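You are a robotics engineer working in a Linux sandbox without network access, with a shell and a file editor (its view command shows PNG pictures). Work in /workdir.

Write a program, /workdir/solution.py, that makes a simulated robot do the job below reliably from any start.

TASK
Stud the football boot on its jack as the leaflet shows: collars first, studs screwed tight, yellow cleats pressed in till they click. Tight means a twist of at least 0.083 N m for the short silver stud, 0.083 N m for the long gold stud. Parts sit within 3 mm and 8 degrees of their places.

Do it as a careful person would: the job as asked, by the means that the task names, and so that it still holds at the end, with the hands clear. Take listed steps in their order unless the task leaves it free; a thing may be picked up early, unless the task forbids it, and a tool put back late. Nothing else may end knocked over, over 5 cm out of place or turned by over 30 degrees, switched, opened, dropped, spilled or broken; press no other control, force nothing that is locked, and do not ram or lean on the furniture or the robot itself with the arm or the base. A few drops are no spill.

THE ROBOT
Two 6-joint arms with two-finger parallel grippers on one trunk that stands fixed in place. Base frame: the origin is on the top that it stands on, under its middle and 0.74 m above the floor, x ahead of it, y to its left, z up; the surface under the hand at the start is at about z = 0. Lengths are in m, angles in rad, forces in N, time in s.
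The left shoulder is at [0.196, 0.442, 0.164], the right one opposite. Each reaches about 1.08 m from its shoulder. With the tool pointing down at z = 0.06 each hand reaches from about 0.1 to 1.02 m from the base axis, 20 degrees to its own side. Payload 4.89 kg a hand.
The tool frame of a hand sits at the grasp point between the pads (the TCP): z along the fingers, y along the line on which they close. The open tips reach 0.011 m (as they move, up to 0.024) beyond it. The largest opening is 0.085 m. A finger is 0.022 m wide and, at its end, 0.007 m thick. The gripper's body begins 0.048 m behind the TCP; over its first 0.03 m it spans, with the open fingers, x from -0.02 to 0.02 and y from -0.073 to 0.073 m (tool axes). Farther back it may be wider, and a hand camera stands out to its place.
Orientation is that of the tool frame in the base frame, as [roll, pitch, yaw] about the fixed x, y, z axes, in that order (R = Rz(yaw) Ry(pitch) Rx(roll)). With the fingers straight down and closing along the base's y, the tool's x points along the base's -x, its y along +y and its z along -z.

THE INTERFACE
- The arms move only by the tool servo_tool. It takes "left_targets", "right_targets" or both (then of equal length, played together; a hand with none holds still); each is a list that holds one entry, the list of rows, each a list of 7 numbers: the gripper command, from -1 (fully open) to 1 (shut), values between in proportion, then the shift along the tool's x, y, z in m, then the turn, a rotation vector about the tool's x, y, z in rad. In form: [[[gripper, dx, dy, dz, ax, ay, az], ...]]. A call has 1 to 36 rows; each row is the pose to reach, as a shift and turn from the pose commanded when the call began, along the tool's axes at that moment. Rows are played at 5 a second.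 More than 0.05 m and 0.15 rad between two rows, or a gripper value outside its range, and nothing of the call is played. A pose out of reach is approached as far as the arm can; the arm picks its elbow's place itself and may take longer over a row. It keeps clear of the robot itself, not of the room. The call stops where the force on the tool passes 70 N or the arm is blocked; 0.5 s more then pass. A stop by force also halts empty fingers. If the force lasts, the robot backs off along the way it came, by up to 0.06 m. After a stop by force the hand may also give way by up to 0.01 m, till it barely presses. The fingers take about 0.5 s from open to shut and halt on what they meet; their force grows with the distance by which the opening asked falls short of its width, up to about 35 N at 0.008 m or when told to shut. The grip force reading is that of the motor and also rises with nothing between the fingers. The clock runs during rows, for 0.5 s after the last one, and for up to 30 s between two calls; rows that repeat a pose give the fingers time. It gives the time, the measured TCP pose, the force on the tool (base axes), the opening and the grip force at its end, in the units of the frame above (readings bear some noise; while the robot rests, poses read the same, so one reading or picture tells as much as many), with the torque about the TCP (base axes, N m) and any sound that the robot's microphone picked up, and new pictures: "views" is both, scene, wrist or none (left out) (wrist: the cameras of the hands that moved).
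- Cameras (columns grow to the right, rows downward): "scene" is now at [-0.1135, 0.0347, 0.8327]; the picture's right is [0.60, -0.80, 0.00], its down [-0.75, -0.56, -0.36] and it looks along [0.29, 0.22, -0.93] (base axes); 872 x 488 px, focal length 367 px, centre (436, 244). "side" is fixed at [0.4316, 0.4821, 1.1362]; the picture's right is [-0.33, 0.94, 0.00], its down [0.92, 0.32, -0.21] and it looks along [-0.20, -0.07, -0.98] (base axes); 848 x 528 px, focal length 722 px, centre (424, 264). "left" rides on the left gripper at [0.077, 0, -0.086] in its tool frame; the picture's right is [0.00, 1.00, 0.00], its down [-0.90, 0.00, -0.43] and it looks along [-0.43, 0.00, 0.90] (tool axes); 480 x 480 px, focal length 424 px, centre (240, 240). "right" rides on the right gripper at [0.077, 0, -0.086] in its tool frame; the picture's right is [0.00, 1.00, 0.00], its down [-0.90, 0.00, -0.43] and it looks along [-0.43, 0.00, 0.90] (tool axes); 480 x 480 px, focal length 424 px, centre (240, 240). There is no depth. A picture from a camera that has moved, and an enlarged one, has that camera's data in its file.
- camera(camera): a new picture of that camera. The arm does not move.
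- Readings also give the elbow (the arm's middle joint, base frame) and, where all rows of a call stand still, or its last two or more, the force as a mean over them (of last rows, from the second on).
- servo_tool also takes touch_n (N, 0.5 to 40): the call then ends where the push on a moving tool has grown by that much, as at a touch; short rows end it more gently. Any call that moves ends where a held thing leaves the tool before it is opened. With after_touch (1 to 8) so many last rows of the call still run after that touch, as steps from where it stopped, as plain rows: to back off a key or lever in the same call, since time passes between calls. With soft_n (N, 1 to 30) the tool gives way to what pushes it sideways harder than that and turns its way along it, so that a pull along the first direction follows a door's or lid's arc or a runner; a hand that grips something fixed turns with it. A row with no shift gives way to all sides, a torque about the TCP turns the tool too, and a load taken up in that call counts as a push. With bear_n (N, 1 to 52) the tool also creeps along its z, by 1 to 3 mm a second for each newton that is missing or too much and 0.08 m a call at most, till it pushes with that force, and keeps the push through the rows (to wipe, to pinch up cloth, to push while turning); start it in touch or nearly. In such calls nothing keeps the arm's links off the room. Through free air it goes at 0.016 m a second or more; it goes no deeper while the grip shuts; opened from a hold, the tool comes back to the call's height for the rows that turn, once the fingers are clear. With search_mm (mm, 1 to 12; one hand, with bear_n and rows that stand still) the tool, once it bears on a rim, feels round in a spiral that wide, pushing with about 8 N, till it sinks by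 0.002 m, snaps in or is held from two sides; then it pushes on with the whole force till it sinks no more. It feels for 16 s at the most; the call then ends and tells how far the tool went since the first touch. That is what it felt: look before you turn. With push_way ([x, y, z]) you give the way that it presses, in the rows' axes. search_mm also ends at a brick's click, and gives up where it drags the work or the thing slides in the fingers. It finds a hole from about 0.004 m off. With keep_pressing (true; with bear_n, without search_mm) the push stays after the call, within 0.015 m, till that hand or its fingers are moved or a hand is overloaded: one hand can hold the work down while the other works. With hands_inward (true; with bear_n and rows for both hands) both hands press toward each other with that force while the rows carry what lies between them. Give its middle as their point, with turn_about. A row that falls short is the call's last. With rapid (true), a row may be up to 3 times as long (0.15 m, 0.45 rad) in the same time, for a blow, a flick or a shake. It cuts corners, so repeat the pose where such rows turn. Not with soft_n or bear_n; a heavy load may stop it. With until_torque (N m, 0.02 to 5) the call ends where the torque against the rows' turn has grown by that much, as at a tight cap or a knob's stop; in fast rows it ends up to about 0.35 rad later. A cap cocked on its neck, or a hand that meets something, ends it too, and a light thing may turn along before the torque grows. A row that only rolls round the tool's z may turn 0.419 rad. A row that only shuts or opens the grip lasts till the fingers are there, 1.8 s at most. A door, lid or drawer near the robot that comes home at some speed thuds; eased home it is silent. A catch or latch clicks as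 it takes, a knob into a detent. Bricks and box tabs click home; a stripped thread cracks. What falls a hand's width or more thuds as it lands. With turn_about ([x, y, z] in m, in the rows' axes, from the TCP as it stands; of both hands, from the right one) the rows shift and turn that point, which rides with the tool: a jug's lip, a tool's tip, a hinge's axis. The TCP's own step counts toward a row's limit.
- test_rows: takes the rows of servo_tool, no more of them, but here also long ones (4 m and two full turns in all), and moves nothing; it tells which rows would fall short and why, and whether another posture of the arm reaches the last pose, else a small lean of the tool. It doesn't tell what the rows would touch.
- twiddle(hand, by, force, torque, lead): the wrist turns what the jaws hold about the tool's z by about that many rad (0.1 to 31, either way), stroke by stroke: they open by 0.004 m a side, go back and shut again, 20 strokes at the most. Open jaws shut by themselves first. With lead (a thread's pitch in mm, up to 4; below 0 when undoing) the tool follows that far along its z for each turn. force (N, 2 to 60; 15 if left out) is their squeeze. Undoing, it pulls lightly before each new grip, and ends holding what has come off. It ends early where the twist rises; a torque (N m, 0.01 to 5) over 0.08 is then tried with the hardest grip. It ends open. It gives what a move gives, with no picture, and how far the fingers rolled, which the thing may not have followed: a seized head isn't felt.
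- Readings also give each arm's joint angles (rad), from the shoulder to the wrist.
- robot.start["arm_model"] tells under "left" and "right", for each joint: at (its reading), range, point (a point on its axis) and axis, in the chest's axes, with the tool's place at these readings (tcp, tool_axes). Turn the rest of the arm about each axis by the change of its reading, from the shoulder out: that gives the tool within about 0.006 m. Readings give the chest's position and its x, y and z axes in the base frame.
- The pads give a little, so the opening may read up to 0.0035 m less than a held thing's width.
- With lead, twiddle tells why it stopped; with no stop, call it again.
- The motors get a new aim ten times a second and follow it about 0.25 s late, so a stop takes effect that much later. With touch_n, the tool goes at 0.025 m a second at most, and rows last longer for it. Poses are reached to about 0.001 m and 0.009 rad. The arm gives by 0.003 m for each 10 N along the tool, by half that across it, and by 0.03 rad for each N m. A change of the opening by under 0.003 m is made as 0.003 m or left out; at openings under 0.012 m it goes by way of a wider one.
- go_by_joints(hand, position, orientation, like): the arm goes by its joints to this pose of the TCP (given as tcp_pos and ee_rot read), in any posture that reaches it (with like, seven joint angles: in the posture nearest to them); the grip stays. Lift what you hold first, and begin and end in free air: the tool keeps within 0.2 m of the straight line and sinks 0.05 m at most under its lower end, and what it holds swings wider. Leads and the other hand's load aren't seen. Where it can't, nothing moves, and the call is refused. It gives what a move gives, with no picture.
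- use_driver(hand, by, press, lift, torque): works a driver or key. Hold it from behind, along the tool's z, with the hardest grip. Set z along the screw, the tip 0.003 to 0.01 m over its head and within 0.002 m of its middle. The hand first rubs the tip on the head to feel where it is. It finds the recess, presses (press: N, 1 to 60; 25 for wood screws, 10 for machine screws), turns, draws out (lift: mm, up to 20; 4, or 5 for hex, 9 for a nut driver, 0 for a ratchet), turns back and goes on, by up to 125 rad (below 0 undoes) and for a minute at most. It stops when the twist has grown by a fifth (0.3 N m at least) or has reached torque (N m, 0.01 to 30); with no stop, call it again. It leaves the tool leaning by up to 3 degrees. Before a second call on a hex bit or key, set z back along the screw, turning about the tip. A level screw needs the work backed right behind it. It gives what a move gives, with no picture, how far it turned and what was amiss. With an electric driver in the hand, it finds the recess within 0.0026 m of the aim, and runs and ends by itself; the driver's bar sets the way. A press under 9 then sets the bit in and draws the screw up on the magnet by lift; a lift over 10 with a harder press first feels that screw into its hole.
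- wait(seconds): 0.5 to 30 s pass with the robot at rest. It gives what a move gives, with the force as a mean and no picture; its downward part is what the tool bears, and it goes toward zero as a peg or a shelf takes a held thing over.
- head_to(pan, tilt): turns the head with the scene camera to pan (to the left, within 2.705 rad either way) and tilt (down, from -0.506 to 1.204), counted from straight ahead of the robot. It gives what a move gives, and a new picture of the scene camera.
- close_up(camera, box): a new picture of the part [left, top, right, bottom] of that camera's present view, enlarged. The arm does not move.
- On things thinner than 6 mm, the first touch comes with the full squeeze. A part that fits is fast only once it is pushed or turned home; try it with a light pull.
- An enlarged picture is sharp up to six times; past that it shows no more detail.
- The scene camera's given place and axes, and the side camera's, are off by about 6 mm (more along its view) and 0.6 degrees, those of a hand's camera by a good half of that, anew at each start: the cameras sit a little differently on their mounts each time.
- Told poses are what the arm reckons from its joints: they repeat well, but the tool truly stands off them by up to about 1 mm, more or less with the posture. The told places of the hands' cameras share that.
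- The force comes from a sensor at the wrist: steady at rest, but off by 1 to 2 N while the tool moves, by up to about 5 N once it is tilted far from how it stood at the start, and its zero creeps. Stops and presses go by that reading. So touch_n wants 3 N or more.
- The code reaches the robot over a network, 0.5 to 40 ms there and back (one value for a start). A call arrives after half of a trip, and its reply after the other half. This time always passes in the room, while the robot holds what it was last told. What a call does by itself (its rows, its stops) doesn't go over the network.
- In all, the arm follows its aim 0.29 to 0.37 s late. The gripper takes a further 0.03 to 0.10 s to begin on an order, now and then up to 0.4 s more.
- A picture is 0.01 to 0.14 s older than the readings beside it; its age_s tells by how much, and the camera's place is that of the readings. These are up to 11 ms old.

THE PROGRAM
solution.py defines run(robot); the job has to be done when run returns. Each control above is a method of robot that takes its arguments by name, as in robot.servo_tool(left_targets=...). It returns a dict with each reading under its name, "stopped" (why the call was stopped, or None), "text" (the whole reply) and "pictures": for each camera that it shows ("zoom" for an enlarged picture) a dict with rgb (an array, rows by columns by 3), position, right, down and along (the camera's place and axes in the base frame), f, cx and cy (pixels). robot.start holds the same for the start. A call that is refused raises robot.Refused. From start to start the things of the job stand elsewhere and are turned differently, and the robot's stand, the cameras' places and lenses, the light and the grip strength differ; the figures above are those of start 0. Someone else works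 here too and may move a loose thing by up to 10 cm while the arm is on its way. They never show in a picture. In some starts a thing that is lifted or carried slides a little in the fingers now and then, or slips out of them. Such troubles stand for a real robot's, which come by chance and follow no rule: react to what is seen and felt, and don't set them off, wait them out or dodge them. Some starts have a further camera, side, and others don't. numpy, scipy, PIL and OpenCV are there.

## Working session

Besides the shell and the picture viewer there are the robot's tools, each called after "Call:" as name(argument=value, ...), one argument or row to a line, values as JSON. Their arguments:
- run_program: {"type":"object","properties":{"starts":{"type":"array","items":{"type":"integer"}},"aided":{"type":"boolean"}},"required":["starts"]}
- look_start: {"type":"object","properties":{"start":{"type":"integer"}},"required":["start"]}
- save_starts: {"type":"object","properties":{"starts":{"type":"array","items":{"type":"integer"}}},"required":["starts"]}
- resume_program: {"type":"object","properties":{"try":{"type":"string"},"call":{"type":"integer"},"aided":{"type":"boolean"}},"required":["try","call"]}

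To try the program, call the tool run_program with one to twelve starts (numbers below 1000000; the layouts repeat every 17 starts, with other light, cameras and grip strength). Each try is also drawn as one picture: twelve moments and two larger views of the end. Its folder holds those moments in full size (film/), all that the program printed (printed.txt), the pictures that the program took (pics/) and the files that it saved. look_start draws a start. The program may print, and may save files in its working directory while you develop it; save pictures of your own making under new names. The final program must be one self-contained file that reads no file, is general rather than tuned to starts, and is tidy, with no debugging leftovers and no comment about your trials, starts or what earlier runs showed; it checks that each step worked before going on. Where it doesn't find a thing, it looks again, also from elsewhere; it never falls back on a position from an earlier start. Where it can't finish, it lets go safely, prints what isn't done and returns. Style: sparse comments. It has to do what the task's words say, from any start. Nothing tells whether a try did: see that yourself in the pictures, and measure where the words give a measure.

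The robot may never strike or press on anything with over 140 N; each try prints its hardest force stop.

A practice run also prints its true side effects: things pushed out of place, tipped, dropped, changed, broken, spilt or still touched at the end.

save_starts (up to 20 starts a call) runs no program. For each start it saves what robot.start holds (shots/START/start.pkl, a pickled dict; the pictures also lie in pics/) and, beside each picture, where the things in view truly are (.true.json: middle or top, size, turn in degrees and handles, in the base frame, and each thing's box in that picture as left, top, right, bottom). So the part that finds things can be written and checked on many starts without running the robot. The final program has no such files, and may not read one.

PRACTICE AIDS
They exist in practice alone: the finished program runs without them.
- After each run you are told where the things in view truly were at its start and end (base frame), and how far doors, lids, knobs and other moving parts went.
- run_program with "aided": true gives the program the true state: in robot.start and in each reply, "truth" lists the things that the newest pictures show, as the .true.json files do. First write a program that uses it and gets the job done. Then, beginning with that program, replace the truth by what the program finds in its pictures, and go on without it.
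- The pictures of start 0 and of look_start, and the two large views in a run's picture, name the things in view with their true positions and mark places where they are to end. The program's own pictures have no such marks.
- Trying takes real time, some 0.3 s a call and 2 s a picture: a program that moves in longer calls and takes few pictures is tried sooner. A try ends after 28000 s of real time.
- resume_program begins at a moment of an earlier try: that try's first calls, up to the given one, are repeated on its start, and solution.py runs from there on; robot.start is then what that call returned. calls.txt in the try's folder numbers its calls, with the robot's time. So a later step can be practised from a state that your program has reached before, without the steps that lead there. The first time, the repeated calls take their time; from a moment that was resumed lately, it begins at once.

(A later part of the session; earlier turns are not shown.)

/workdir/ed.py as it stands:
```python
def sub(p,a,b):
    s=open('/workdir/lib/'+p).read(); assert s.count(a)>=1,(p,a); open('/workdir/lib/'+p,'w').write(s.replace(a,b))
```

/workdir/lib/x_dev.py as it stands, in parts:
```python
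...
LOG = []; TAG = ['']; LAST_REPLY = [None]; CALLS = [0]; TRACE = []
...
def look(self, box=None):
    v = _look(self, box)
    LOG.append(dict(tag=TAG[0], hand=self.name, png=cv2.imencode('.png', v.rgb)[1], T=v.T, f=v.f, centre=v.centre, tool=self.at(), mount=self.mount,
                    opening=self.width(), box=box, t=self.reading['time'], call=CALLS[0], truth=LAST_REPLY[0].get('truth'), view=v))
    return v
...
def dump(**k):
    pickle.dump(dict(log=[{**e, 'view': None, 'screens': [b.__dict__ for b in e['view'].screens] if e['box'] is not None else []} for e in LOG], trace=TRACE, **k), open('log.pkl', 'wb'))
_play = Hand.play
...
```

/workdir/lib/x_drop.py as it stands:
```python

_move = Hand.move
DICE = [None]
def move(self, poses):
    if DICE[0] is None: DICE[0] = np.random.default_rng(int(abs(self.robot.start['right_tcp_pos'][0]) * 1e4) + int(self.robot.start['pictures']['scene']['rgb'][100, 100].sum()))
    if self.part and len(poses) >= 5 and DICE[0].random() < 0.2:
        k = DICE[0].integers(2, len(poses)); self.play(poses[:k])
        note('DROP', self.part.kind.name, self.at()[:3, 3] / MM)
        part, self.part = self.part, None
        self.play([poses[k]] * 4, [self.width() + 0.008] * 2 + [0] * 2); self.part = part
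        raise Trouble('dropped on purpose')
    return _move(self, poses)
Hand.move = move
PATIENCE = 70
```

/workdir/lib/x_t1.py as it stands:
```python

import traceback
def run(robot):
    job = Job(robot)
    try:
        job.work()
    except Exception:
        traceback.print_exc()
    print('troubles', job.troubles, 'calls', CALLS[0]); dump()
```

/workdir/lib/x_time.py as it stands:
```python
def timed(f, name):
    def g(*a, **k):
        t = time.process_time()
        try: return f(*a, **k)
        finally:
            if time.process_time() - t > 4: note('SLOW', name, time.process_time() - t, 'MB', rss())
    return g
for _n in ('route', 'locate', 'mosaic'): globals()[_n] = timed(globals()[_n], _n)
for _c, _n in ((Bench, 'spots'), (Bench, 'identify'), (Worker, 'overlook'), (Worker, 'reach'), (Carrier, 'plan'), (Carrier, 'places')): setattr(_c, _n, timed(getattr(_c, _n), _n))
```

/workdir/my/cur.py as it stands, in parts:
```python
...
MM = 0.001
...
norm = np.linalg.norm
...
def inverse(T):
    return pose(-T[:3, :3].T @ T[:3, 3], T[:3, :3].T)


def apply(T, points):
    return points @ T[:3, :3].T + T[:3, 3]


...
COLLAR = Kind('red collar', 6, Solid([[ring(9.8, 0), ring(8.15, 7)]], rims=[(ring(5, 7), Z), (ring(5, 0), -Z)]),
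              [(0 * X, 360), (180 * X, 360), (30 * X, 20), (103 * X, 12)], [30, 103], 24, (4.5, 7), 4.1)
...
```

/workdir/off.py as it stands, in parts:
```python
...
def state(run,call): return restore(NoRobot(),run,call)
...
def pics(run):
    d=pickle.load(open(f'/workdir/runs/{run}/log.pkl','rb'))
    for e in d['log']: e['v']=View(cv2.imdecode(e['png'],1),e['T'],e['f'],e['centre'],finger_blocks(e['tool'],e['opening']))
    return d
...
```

```bash
cd /workdir; grep -B22 "^529 probe" runs/034_start59/notes.txt | cut -c1-130; grep -A8 "^574 seat" runs/034_start59/notes.txt | cut -c1-130; sed -n '/^429 /,/^470 /p' runs/034_start62/notes.txt | grep -v STATE | cut -c1-130; python3 zs.py 034_start59:505,506,507 034_start62:432,437,442 >/dev/null 2>&1; cat zs.py | head -20
```

```text
461 probe [0.,0.,0.] 8.25 [-1.1,0.4,3.2]
465 probe [-1.3,0.3,0.] 7.53 [-0.6,0.1,3.1]
469 probe [1.3,-0.3,0.] 9.11 [-0.2,0.9,3.2]
473 probe [0.3,1.3,0.] 8.65 [-0.4,0.4,3.2]
477 probe [-0.3,-1.3,0.] 8.62 [-0.5,0.7,3.]
481 probe [-2.5,0.7,0.] 8.18 [-0.5,0.9,3.]
485 probe [2.5,-0.7,0.] 8.10 [-0.4,0.1,3.4]
489 probe [-0.9,1.6,0.] 8.30 [-0.7,0.3,3.2]
493 probe [0.9,-1.6,0.] 0.27 [-0.5,0.7,0.3]
494 put lift 0.00 [0.6,-0.7,-0.2] [-0.1,0.9,0.7] tilt 9.90 [387.8,234.5,118.1]
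497 recheck red col [88.,27.,80.,47.] [0.2,-0.5,0.] 1.53
497 STATE  t 1024.00
497 --- red collar [347.3,442.1,15.8] direct 0
500 recheck red col [89.,33.,78.,44.] [0.8,-0.3,0.] 5.31
503 pick left cost 3.51 tilt 38.47 w 19.60 18.50 [1.9,-0.4,0.3]
506 hold 0.85 [0.3,-0.,0.2] [0.3,-0.1,0.] 18.50
506 seat 0.96 [-0.3,-0.6,-0.2]
509 probe [0.,0.,0.] 6.07 [-0.8,0.7,3.1]
513 probe [0.,-1.3,0.] 7.25 [-1.,0.2,3.1]
517 probe [-0.,1.3,0.] 7.56 [-1.1,0.5,3.]
521 probe [-1.3,-0.,0.] 7.19 [-0.6,0.5,2.8]
525 probe [1.3,0.,0.] 7.08 [-0.3,0.7,3.1]
529 probe [0.,-2.6,0.] 7.45 [-0.9,0.3,2.8]
574 seat 0.96 [0.1,-0.7,-0.2]
577 probe [0.,0.,0.] 0.14 [-0.3,0.4,-0.4]
578 put lift 0.20 [-0.3,0.4,0.] [1.7,-1.5,-0.7] tilt 10.50 [378.9,124.2,117.8]
581 recheck red col [90.,30.,70.,43.] [-0.4,0.3,0.] 1.53
581 STATE  t 1165.20
581 --- red collar [330.8,354.4,16.] direct 0
584 recheck red col [86.,24.,83.,47.] [0.1,-0.5,0.] 2.07
587 pick left cost 4.25 tilt 50.93 w 19.60 17.50 [2.7,-2.8,-2.1]
590 hold 0.89 [0.2,0.,0.1] [1.,-0.8,0.4] 17.50
429 --- red collar [379.7,579.3,11.5] direct 0
432 recheck red col [92.,31.,76.,42.] [0.3,0.2,0.] 1.84
434 TROUBLE the fingers met something
435 --- red collar [380.,579.5,11.5] direct 0
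437 recheck red col [92.,28.,72.,40.] [-0.,0.1,0.] 1.41
439 TROUBLE the fingers met something
440 --- red collar [379.9,579.6,11.5] direct 0
442 recheck red col [90.,27.,76.,43.] [-0.2,0.3,0.] 1.17
444 TROUBLE the fingers met something
445 --- red collar [338.9,505.4,11.1] direct 0
447 recheck red col [28.,6.,-6.,11.] [-0.1,1.8,7.] 145.44
447 TROUBLE a red collar is not where it should be
452 found red col [314.5,519.,11.5] lean 0.35 False
454 found red col [368.2,599.,11.5] lean 0.44 False
458 --- red collar [314.5,519.,11.5] direct 0
461 recheck red col [88.,28.,73.,41.] [0.,0.2,0.] 1.58
465 pick left cost 4.37 tilt 10.30 w 19.60 18.00 [-0.8,-0.1,0.8]
468 resync 1.25
469 hold 0.87 [0.1,-0.1,0.1] [1.2,-0.4,0.3] 18.00
469 seat 0.96 [-0.6,-0.1,0.]
472 probe [0.,0.,0.] 0.31 [-0.1,0.3,-0.2]
473 put lift 0.98 [-0.1,0.3,-0.6] [-0.5,-0.5,0.2] tilt 10.15 [431.,274.,118.]
476 recheck red col [92.,28.,65.,45.] [-0.2,0.6,0.] 1.88
476 --- red collar [382.6,503.5,11.5] direct 0
479 recheck red col [93.,26.,56.,31.] [0.1,0.3,-0.] 2.69
482 pick left cost 4.86 tilt 14.05 w 19.60 17.10 [0.5,1.5,2.2]
485 hold 0.85 [-0.4,0.1,-0.3] [-0.6,0.8,-0.1] 17.10
485 seat 0.95 [-0.2,-0.,-0.]
488 probe [0.,0.,0.] -0.25 [0.,0.4,0.7]
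489 put lift 0.00 [-0.2,0.7,-0.6] [-0.7,-0.8,0.9] tilt 13.83 [379.,273.9,118.]
492 recheck red col [92.,28.,67.,44.] [-0.4,0.8,0.] 1.31
492 --- red collar [368.2,599.,11.5] direct 0
495 recheck red col [93.,29.,58.,35.] [-0.1,0.2,-0.] 1.11
498 pick left cost 5.17 tilt -21.44 w 19.60 17.10 [-0.9,0.8,1.2]
501 hold 0.87 [0.2,0.,0.1] [-0.6,2.5,0.5] 17.10
501 seat 0.96 [0.1,-0.1,-0.1]
504 probe [0.,0.,0.] 0.35 [0.,0.2,-0.]
505 put lift 0.00 [0.4,0.2,-0.1] [-1.1,0.2,1.7] tilt -22.77 [385.4,224.1,117.9]
508 recheck red col [92.,24.,45.,33.] [-0.,-0.1,-0.] 0.78
508 --- red collar [379.8,579.9,11.5] direct 0
512 recheck red col [91.,28.,73.,40.] [-0.4,-0.6,-0.] 1.30
515 pick left cost 4.92 tilt -10.59 w 19.60 16.80 [-1.,-0.1,0.7]
518 hold 0.83 [0.4,0.2,0.3] [-0.2,1.8,-0.1] 16.80
518 seat 0.95 [0.3,-0.3,-0.1]
521 probe [0.,0.,0.] 0.47 [0.2,0.1,-0.2]
522 put lift 0.00 [0.3,0.1,-0.] [-0.5,-0.4,3.1] tilt -11.95 [428.6,224.,117.9]
525 recheck red col [90.,29.,69.,39.] [0.1,-0.1,0.] 1.66
528 resync 1.68
544 resync 1.50
552 found yellow  [455.9,63.9,20.3] lean 90.00 False
552 searched 0
552 --- yellow cleat [455.9,63.9,20.3] relay 0
555 recheck yellow  [85.,33.,9.,85.] [-0.4,0.2,0.] 0.07
558 pick right cost 3.79 tilt 10.00 w 17.70 17.70 [0.9,0.4,-1.3]
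562 put lift 0.00 [0.6,-0.2,1.5] [0.3,0.8,-1.3] tilt 9.91 [191.8,-90.2,4.2]
567 found yellow  [195.6,-90.1,4.3] lean 90.00 False
567 --- yellow cleat [195.6,-90.1,4.3] direct 0
571 recheck yellow  [84.,26.,9.,85.] [0.2,-0.1,0.] 0.08
574 pick right cost 5.04 tilt 65.00 w 20.00 19.20 [1.3,-0.8,-2.1]
578 hold 0.69 [-0.,-0.1,-0.] [-0.1,-1.2,-0.2] 19.20
578 seat 0.93 [0.8,0.1,0.1]
581 probe [0.,0.,0.] 2.02 [0.6,-0.6,-0.1]
582 put lift 2.77 [0.6,-0.6,-0.6] [-1.3,0.2,4.2] tilt -23.60 [455.8,35.2,16.1]
585 recheck yellow  [89.,23.,10.,84.] [-0.1,0.1,-0.] 0.51
585 === fit short silver stud False
588 recheck short s [72.,24.,-3.,5.] [0.6,1.,0.] 0.08
591 pick right cost 3.44 tilt 0.00 w 12.99 12.90 [-1.8,0.5,-0.2]
594 hold 0.78 [0.3,-0.,0.2] [-0.1,1.2,0.2] 12.90
594 seat 0.96 [0.2,0.1,0.1]
594 recheck red col [89.,26.,69.,46.] [0.3,0.1,0.] 2.97
603   set [0.4,-0.1,4.6] 7.40
605   set [0.5,-0.3,4.4] 7.73
672   tight 56 12.90 37.41
676   tight 56 12.90 37.47
680   tight 56 13.20 37.57
684   tight 93 13.20 37.67
688   tight 93 13.50 37.72
692   tight 93 14.10 37.71
703   tight 110 13.20 37.76
707   tight 110 13.50 37.82
711   tight 113 14.10 37.81
722   tight 70 13.50 37.82
726   tight 70 14.10 37.81
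737   tight 139 13.20 37.86
737 screwed [93.3,113.3,70.,140.] 37.86 -255.00 75.00
739 === fit short silver stud False
742 recheck short s [73.,22.,-3.,4.] [0.3,0.5,0.] 0.07
745 pick right cost 3.40 tilt 0.00 w 12.99 12.90 [0.2,-1.1,-0.4]
748 hold 0.75 [0.2,-0.,0.1] [0.1,1.4,0.3] 12.90
748 seat 0.95 [0.4,0.2,-0.2]
748 recheck red col [88.,25.,72.,47.] [0.5,0.2,0.] 2.26
756   set [0.,0.1,4.8] 6.27
758   set [0.2,0.2,4.5] 6.04
823   tight 13 12.90 37.37
827   tight 26 12.90 37.46
831   tight 43 13.20 37.53
835   tight 76 13.20 37.63
839   tight 96 13.20 37.72
843   tight 96 13.50 37.78
847   tight 96 14.10 37.77
858   tight 70 13.50 37.78
862   tight 73 14.10 37.77
873   tight 100 13.20 37.82
877   tight 100 13.50 37.87
881   tight 100 14.10 37.87
892   tight 120 13.50 37.87
896   tight 126 14.10 37.87
907   tight 113 13.20 37.92
911   tight 113 13.50 37.97
915   tight 113 14.10 37.97
915 screwed [96.7,73.3,100.,126.7,113.3] 37.97 -100.00 225.00
917 === fit short silver stud False
920 recheck short s [76.,20.,-2.,3.] [0.7,0.8,0.] 0.14
923 pick right cost 3.55 tilt 0.00 w 12.99 12.90 [0.,-0.6,-0.6]
926 hold 0.80 [-0.2,0.1,-0.1] [-0.5,-2.9,0.4] 12.90
926 seat 0.97 [0.,0.5,0.1]
926 recheck red col [92.,29.,49.,44.] [0.2,-0.2,0.] 2.47
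934   set [-0.4,0.1,4.2] 4.33
936   set [-0.5,-0.1,3.8] 4.28
1001   tight 60 12.90 37.33
1005   tight 60 12.90 37.43
1009   tight 96 13.20 37.49
1013   tight 96 13.20 37.59
1017   tight 123 13.20 37.69
1021   tight 123 13.50 37.74
1025   tight 123 14.10 37.74
1036   tight 93 13.50 37.74
1040   tight 93 14.10 37.74
1051   tight 83 13.20 37.79
1055   tight 83 13.50 37.84
1059   tight 86 14.10 37.84
1070   tight 63 13.50 37.85
1074   tight 66 14.10 37.84
1085   tight 113 13.20 37.89
1089   tight 113 13.50 37.94
1093   tight 113 14.10 37.93
1104   tight 100 13.50 37.94
1108   tight 103 14.10 37.92
1108 screwed [123.3,93.3,86.7,66.7,113.3,103.3] 37.92 -155.00 175.00
1110 === fit short silver stud False
1113 recheck short s [73.,21.,-3.,4.] [0.3,0.1,0.] 0.66
1116 pick right cost 3.61 tilt 0.00 w 12.99 12.90 [-0.5,0.,-0.5]
1118 DROP short silver stud [412.2,166.,176.1]
1119 TROUBLE dropped on purpose
1124 found short s [412.2,156.2,6.5] lean 90.00 False
1124 --- short silver stud [412.2,156.2,6.5] relay 0
1127 recheck short s [66.,24.,-1.,7.] [0.1,0.3,0.] 0.30
1130 pick right cost 4.67 tilt -20.00 w 15.00 14.70 [0.6,-0.2,1.3]
1134 put lift 0.00 [-0.1,0.,0.2] [0.5,-0.2,0.2] tilt -19.82 [329.6,-4.7,22.5]
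1138 found short s [330.5,-4.8,22.5] lean 90.00 False
1138 --- short silver stud [330.5,-4.8,22.5] direct 0
1140 recheck short s [71.,27.,-2.,4.] [-0.4,-0.4,-0.] 0.46
1143 pick right cost 4.07 tilt 65.00 w 15.00 14.70 [1.,-1.6,0.3]
1146 hold 0.81 [0.2,-0.2,0.1] [0.7,-0.4,1.1] 14.70
1146 seat 0.96 [0.4,0.3,0.5]
1149 probe [0.,0.,0.] -0.21 [-0.2,-0.2,-0.1]
1150 put lift 5.49 [-0.2,0.1,-0.5] [-0.8,0.8,-0.2] tilt -24.74 [395.3,10.4,16.5]
1153 recheck short s [69.,22.,-3.,4.] [-0.5,0.1,-0.] 1.67
1153 === fit short silver stud False
1156 recheck short s [74.,22.,-3.,5.] [0.1,-0.1,0.] 0.05
1159 pick right cost 3.42 tilt 0.00 w 12.99 12.90 [0.4,0.3,-0.5]
1162 hold 0.78 [0.1,0.,0.] [-0.2,0.7,1.2] 12.90
1162 seat 0.96 [-0.5,0.5,-0.1]
1162 recheck red col [91.,27.,69.,44.] [0.,0.3,0.] 1.66
1169   set [-0.3,-0.2,5.5] 4.21
1171   set [-0.3,-0.1,5.3] 3.57
1237   tight 30 12.90 37.39
1241   tight 36 12.90 37.48
1245   tight 50 13.20 37.54
1249   tight 90 13.20 37.64
1253   tight 90 13.50 37.70
1257   tight 90 14.10 37.69
1268   tight 93 13.20 37.74
1272   tight 93 13.50 37.79
1276   tight 93 14.10 37.78
1287   tight 130 13.20 37.83
1291   tight 130 13.50 37.89
1295   tight 130 14.10 37.88
1306   tight 126 13.50 37.88
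1310   tight 126 14.10 37.88
1310 screwed [90.,93.3,130.,126.7] 37.88 -270.00 60.00
1312 === fit long gold stud False
1317 resync 1.93
1318 recheck long go [84.,21.,12.,60.] [0.2,-0.4,0.] 0.02
1321 pick left cost 2.51 tilt 0.00 w 12.99 12.90 [-1.7,-0.2,1.7]
1324 hold 0.73 [0.6,0.,0.4] [0.2,0.7,0.2] 12.90
1324 seat 0.96 [-0.4,-0.4,0.1]
1324 recheck red col [90.,27.,65.,41.] [-0.2,-0.2,0.] 2.10
1331   set [0.5,-0.4,5.6] 5.06
1333   set [0.3,-0.5,5.3] 4.85
1398   tight 36 12.90 37.41
1402   tight 36 12.90 37.51
1406   tight 86 13.20 37.57
1410   tight 86 13.20 37.67
1414   tight 86 13.50 37.72
1418   tight 96 14.10 37.72
1429   tight 96 13.20 37.77
1433   tight 96 13.50 37.82
1437   tight 96 14.10 37.81
1448   tight 116 13.20 37.82
1452   tight 120 14.10 37.81
1463   tight 96 13.20 37.86
1467   tight 96 13.50 37.92
1471   tight 96 14.10 37.91
1482   tight 110 13.50 37.91
1486   tight 110 14.10 37.90
1497   tight 106 13.20 37.95
1501   tight 106 13.50 38.01
1505   tight 106 14.10 38.00
1505 screwed [96.7,96.7,120.,96.7,110.,106.7] 38.00 -85.00 245.00
1507 === fit long gold stud False
1510 recheck long go [80.,26.,12.,60.] [0.7,-0.3,-0.] 0.55
1513 pick left cost 2.61 tilt 0.00 w 12.99 12.90 [-2.5,-0.4,1.5]
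1516 hold 0.76 [0.1,0.2,0.1] [-0.7,1.1,1.5] 12.90
1516 seat 0.96 [0.2,-0.3,0.1]
1516 recheck red col [89.,25.,72.,45.] [-0.,0.,0.] 1.30
1524   set [-0.3,0.1,4.4] 7.27
1526   set [-0.3,0.3,4.1] 7.34
1592   tight 29 12.90 37.29
1596   tight 43 12.90 37.39
1600   tight 46 12.90 37.49
1604   tight 66 13.20 37.55
1608   tight 100 13.20 37.65
1612   tight 110 13.20 37.70
1616   tight 110 14.10 37.70
1627   tight 96 13.20 37.75
1631   tight 96 13.50 37.81
1635   tight 96 14.10 37.79
1646   tight 116 13.20 37.84
1650   tight 116 13.50 37.90
1654   tight 116 14.10 37.89
1665   tight 96 13.50 37.89
1669   tight 106 14.10 37.89
1680   tight 106 13.20 37.94
1684   tight 110 13.50 37.99
1688   tight 110 14.10 37.99
1688 screwed [110.,96.7,116.7,106.7,110.] 37.99 -250.00 80.00
1690 === fit yellow cleat False
1695 recheck yellow  [82.,28.,10.,79.] [-0.5,-1.1,0.] 0.43
1698 pick left cost 5.23 tilt 0.00 w 8.50 8.10 [-1.2,2.2,1.4]
1701 hold 0.75 [0.8,-0.1,0.6] [0.7,2.2,0.5] 8.10
1701 seat 0.85 [0.6,0.3,-0.3]
1704 probe [0.,0.,0.] 2.24 [0.3,-0.3,-0.]
1705 put lift 0.00 [0.6,-0.3,2.1] [-2.3,-0.2,9.1] tilt -1.97 [409.4,194.2,117.7]
1708 recheck yellow  [78.,22.,11.,85.] [-1.4,-1.,0.] 0.01
1719 pressed True [0.6,-0.1,-0.5] [-7.4,3.1,24.1]
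1720 === fit yellow cleat False
1723 recheck yellow  [82.,28.,10.,82.] [0.1,0.4,0.] 0.09
1726 pick left cost 6.98 tilt 0.00 w 8.50 8.10 [-1.,-0.6,1.1]
1728 DROP yellow cleat [439.3,180.7,169.3]
1729 TROUBLE dropped on purpose
1731 found yellow  [449.4,181.4,4.3] lean 90.00 False
1731 --- yellow cleat [449.4,181.4,4.3] relay 0
1734 recheck yellow  [87.,36.,7.,91.] [-0.2,-0.,0.] 0.14
1737 pick left cost 4.74 tilt 30.00 w 20.00 20.10 [-1.4,-0.9,0.2]
1741 put lift 0.00 [0.3,-0.8,-0.1] [-1.4,0.1,2.6] tilt 29.97 [327.1,-3.5,20.3]
1745 found yellow  [330.1,-5.7,20.3] lean 90.00 False
1745 --- yellow cleat [330.1,-5.7,20.3] direct 0
1747 recheck yellow  [77.,23.,8.,58.] [0.4,-0.3,0.] 0.09
1750 pick left cost 4.66 tilt 65.00 w 20.00 19.20 [-1.7,-0.7,0.5]
1753 hold 0.69 [0.2,0.,0.1] [-1.3,-2.4,-0.2] 19.20
1753 seat 0.91 [0.1,-0.1,-0.1]
1756 probe [0.,0.,0.] -0.32 [0.6,-0.4,-0.7]
1757 put lift 2.62 [0.6,-0.4,-1.1] [-1.7,0.2,0.8] tilt -22.67 [455.1,85.,15.9]
1760 recheck yellow  [88.,25.,9.,62.] [0.,-0.1,-0.] 0.67
1760 === fit yellow cleat False
1762 resync 1.29
1765 resync 2.92
1766 recheck yellow  [85.,29.,9.,83.] [0.8,0.5,0.] 0.41
1769 pick right cost 6.91 tilt 0.00 w 8.50 8.10 [-0.3,0.,-0.4]
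1771 DROP yellow cleat [451.7,118.8,202.]
1772 TROUBLE dropped on purpose
1776 found yellow  [519.3,114.,4.3] lean 90.00 False
1776 --- yellow cleat [519.3,114.,4.3] relay 0
1779 recheck yellow  [85.,27.,10.,82.] [-0.,0.1,0.] 0.08
1782 pick right cost 3.49 tilt 0.00 w 20.00 20.10 [-0.2,0.3,-0.2]
1786 put lift 0.00 [-0.1,0.2,0.1] [-0.8,0.,0.5] tilt -0.11 [415.,41.1,20.3]
1790 found yellow  [416.2,38.1,20.3] lean 90.00 False
1790 --- yellow cleat [416.2,38.1,20.3] direct 0
1793 recheck yellow  [83.,23.,10.,60.] [-0.5,-0.6,0.] 0.18
1796 pick left cost 4.72 tilt 65.00 w 20.00 19.20 [-1.5,-0.7,1.5]
1798 DROP yellow cleat [435.8,30.5,67.6]
1799 TROUBLE dropped on purpose
1816 resync 1.30
1826 found yellow  [534.3,46.5,4.3] lean 90.00 False
1826 searched 0
1826 --- yellow cleat [534.3,46.5,4.3] relay 0
1829 recheck yellow  [78.,28.,10.,76.] [-0.1,0.1,0.] 0.06
1832 pick right cost 3.07 tilt 0.00 w 20.00 20.10 [-0.2,0.4,-0.5]
1836 put lift 0.00 [0.4,-0.2,-0.1] [-0.7,0.3,-0.2] tilt 0.23 [327.,-3.9,20.3]
1840 found yellow  [330.2,-4.9,20.3] lean 90.00 False
1840 --- yellow cleat [330.2,-4.9,20.3] direct 0
1842 recheck yellow  [81.,24.,8.,66.] [0.2,-0.5,0.] 0.11
1845 pick right cost 4.91 tilt 65.00 w 20.00 19.20 [0.9,-1.1,0.3]
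1848 hold 0.73 [0.,-0.,0.] [-0.5,-1.4,-0.2] 19.20
1848 seat 0.93 [0.8,0.1,0.1]
1851 probe [0.,0.,0.] -0.84 [-0.,0.1,0.5]
1852 put lift 3.76 [0.1,0.1,0.] [-0.5,0.1,1.4] tilt -23.66 [455.7,85.2,16.1]
1855 recheck yellow  [89.,23.,10.,82.] [0.4,1.,-0.] 0.65
1855 === fit yellow cleat False
1858 recheck yellow  [83.,28.,9.,84.] [0.1,-0.1,0.] 1.14
1861 pick right cost 7.21 tilt 0.00 w 8.50 8.40 [-0.4,-0.3,-0.9]
1865 hold 0.80 [0.4,0.,0.3] [1.4,1.9,-0.2] 8.10
1865 seat 0.89 [-0.3,0.3,0.2]
1868 probe [0.,0.,0.] 0.48 [-0.1,-0.2,-0.4]
1869 put lift 0.00 [-0.2,-0.1,0.8] [-0.2,0.1,3.] tilt -2.11 [406.,249.3,118.2]
1872 recheck yellow  [87.,28.,10.,93.] [-0.8,0.3,0.] 0.76
1883 pressed True [-0.3,0.3,-0.5] [-3.5,-4.1,15.8]
from dl import *
import sys
def shots(run,calls,out='a.png',cols=4,scale=.7):
    d=load(run); ims=[]
    for c in calls:
        e=min(d['log'],key=lambda e:abs(e['call']-c)); im=e['v'].rgb.copy(); cv2.putText(im,str(e['call']),(5,25),0,.8,(255,255,0),2); ims.append(im)
    return ims
if __name__=='__main__':
    ims=[]
    for a in sys.argv[1:]:
        r,c=a.split(':'); ims+=shots(r,map(int,c.split(',')))
    sheet(ims,'a.png',min(len(ims),5),.62 if len(ims)>4 else .8)
```

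```bash
cd /workdir; cat > dg.py <<'E'
from off import *
d=pics('034_start59')
for e in d['log']:
    if e['call'] in (452,455,458,497,500,506,568,574):
        T=e['tool']
        for t in e['truth']:
            if 'collar' in t['name'] and norm(np.array(t['centre'])-T[:3,3])<.08: print(e['call'],np.round(t['centre'],4),'in tool',(apply(inverse(T),np.array(t['centre']))/MM).round(1),t['tilt'],'tool z',T[:3,2].round(2),e['opening'])
job=state('034_start59',558); h=[h for h in job.hands if h.part][0]
print('hold',(apply(h.hold,COLLAR.middle)/MM).round(1),h.hold[:3,2].round(2))
for t in d['trace'][506:511]: print(t['n'],t['reply']['left_tcp_pos'],t['reply']['left_ee_rot'],t['reply']['left_ft_force'],t['reply']['left_ft_torque'])
print([(s.T[:3,3]/MM).round(1) for s in job.bench.seats[:6]])
E
python3 dg.py; python3 zs.py 034_start59:455,458,500,506 ; grep -E "^4[5-6][0-9] " runs/034_start59/notes.txt | head -8
```

```text
452 [0.332 0.354 0.016] in tool [-34.3 -26.3  67.3] 31 tool z [-0.14  0.12 -0.98] 0.0265
452 [0.335 0.39  0.02 ] in tool [-9.9  0.7 67.4] 0 tool z [-0.14  0.12 -0.98] 0.0265
458 [0.395 0.233 0.178] in tool [-8.9 -0.7 22. ] 0 tool z [-0.17  0.04 -0.98] 0.018
497 [0.388 0.233 0.122] in tool [-8.3 -0.3 66.9] 0 tool z [-0.16  0.04 -0.99] 0.0255
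497 [0.422 0.234 0.122] in tool [-40.4   9.5  61.3] 0 tool z [-0.16  0.04 -0.99] 0.0255
500 [0.348 0.442 0.016] in tool [-8.4 -0.1 66.1] 34 tool z [-0.63  0.01 -0.78] 0.0285
506 [0.431 0.129 0.179] in tool [-7.5 -0.2 21.6] 1 tool z [-0.   -0.09 -1.  ] 0.0185
568 [0.348 0.442 0.016] in tool [-7.9 -1.2 66.7] 34 tool z [-0.69  0.02 -0.72] 0.0272
574 [0.378 0.132 0.179] in tool [-7.5  0.4 21.3] 0 tool z [-0.   -0.18 -0.98] 0.0185
hold [-7.8  0.  21.9] [ 0.09  0.01 -1.  ]
507 [0.4299, 0.1193, 0.1506] [3.138, -0.089, -1.571] [0.4, -0.2, -0.3] [0.02, 0.06, 0.02]
508 [0.4299, 0.1193, 0.1507] [3.138, -0.089, -1.571] [0.6, -0.2, -0.5] [0.01, 0.08, 0.01]
509 [0.4302, 0.1194, 0.1475] [3.14, -0.089, -1.571] [-0.8, 0.2, 6.1] [0.02, 0.07, 0.02]
510 [0.4299, 0.1195, 0.1504] [3.138, -0.089, -1.571] [0.2, -0.3, -0.9] [0.01, 0.04, 0.01]
511 [0.4301, 0.1177, 0.1503] [3.138, -0.089, -1.571] [0.6, -0.1, -0.6] [0.0, 0.1, -0.01]
[array([384.9,  75.1, 118. ]), array([427.9,  75.2, 118. ]), array([378.8, 124.9, 118. ]), array([431.2, 125.1, 118. ]), array([387.6, 235.4, 118. ]), array([421.8, 235.4, 118. ])]
452 recheck red col [90.,29.,73.,45.] [0.7,0.3,0.] 0.79
455 pick left cost 3.39 tilt 10.40 w 19.60 18.00 [-0.2,0.4,0.2]
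458 hold 0.81 [0.1,0.,0.1] [-0.,0.2,-0.] 18.00
458 seat 0.96 [0.1,-0.8,0.1]
461 probe [0.,0.,0.] 8.25 [-1.1,0.4,3.2]
465 probe [-1.3,0.3,0.] 7.53 [-0.6,0.1,3.1]
469 probe [1.3,-0.3,0.] 9.11 [-0.2,0.9,3.2]
```

View /workdir/my/a.png

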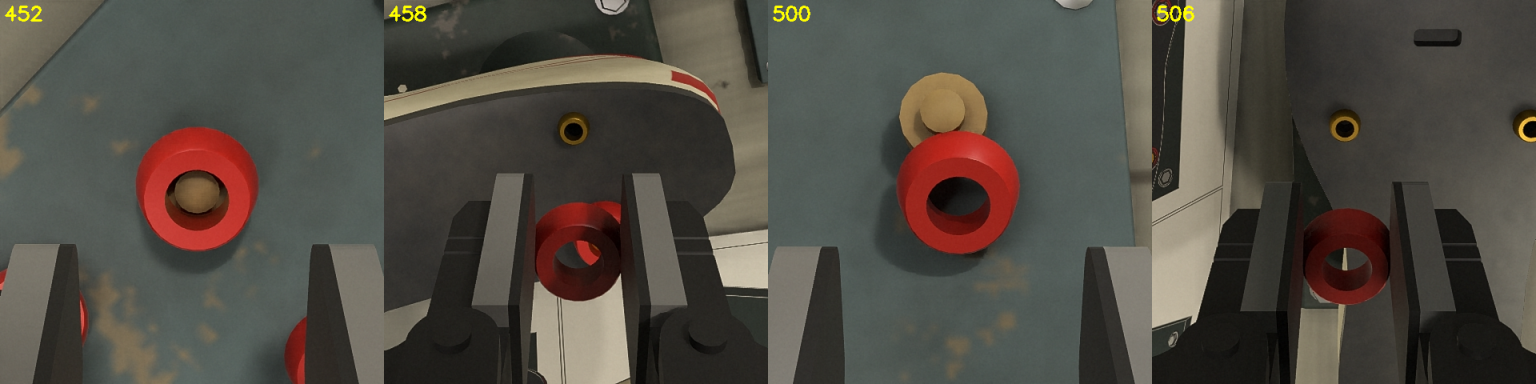

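```bash
cd /workdir; cat > dg.py <<'E'
import glob,collections
C=collections.defaultdict(collections.Counter)
for f in glob.glob('runs/03[14]_*/notes.txt'):
    n=0;kind=''
    for l in open(f):
        w=l.split()
        if w[1] in('---','==='): kind=w[1]+' '.join(w[2:4]); n=0
        if w[1]=='probe': n+=1
        if w[1] in('put','TROUBLE') and n: C[kind][n if w[1]=='put' else -n]+=1; n=0
for k,c in C.items(): print(k,sorted(c.items()))
E
python3 dg.py; grep -c "" lib/m_job.py; grep -n "relays" lib/*.py | cut -c1-150
```

```text
---long gold [(1, 52)]
---short silver [(1, 101)]
---yellow cleat [(1, 49)]
---red collar [(-13, 1), (1, 121), (2, 4), (3, 5), (4, 2), (5, 3), (9, 1)]
===fit yellow [(1, 43), (6, 1)]
147
lib/j_moves.py:14:        self.troubles = self.vain_searches = self.relays = 0
lib/m_job.py:38:        limit = AWKWARD + 1.5 * max(self.relays - 1, 0)
lib/m_job.py:58:        self.relays = 0 if self.put(hand, goals).seat else self.relays + 1
lib/x_dev.py:52:    job = u.load(); job.__dict__.setdefault('stuck', []); job.__dict__.setdefault('vain_searches', 0); job.__dict__.setdefault('relays
```

```bash
cd /workdir; python3 - <<'E'
from ed import sub
sub('x_dev.py',"truth=LAST_REPLY[0].get('truth'), view=v))","truth=LAST_REPLY[0].get('truth')))")
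sub('x_dev.py',"log=[{**e, 'view': None, 'screens': [b.__dict__ for b in e['view'].screens] if e['box'] is not None else []} for e in LOG]","log=[{**e, 'view': None, 'screens': []} for e in LOG]")
E
python3 fin.py; python3 mk.py x_dev.py x_time.py x_drop.py x_t1.py; df -h /workdir | tail -1; du -sh runs
```

```text
1933 lines
unused local edges eye
unused global _
unused global _
unused global _
unused global _
undefined set()
2041 lines
/dev/vda        252G   11G   71G  13% /
8.4G	runs
```

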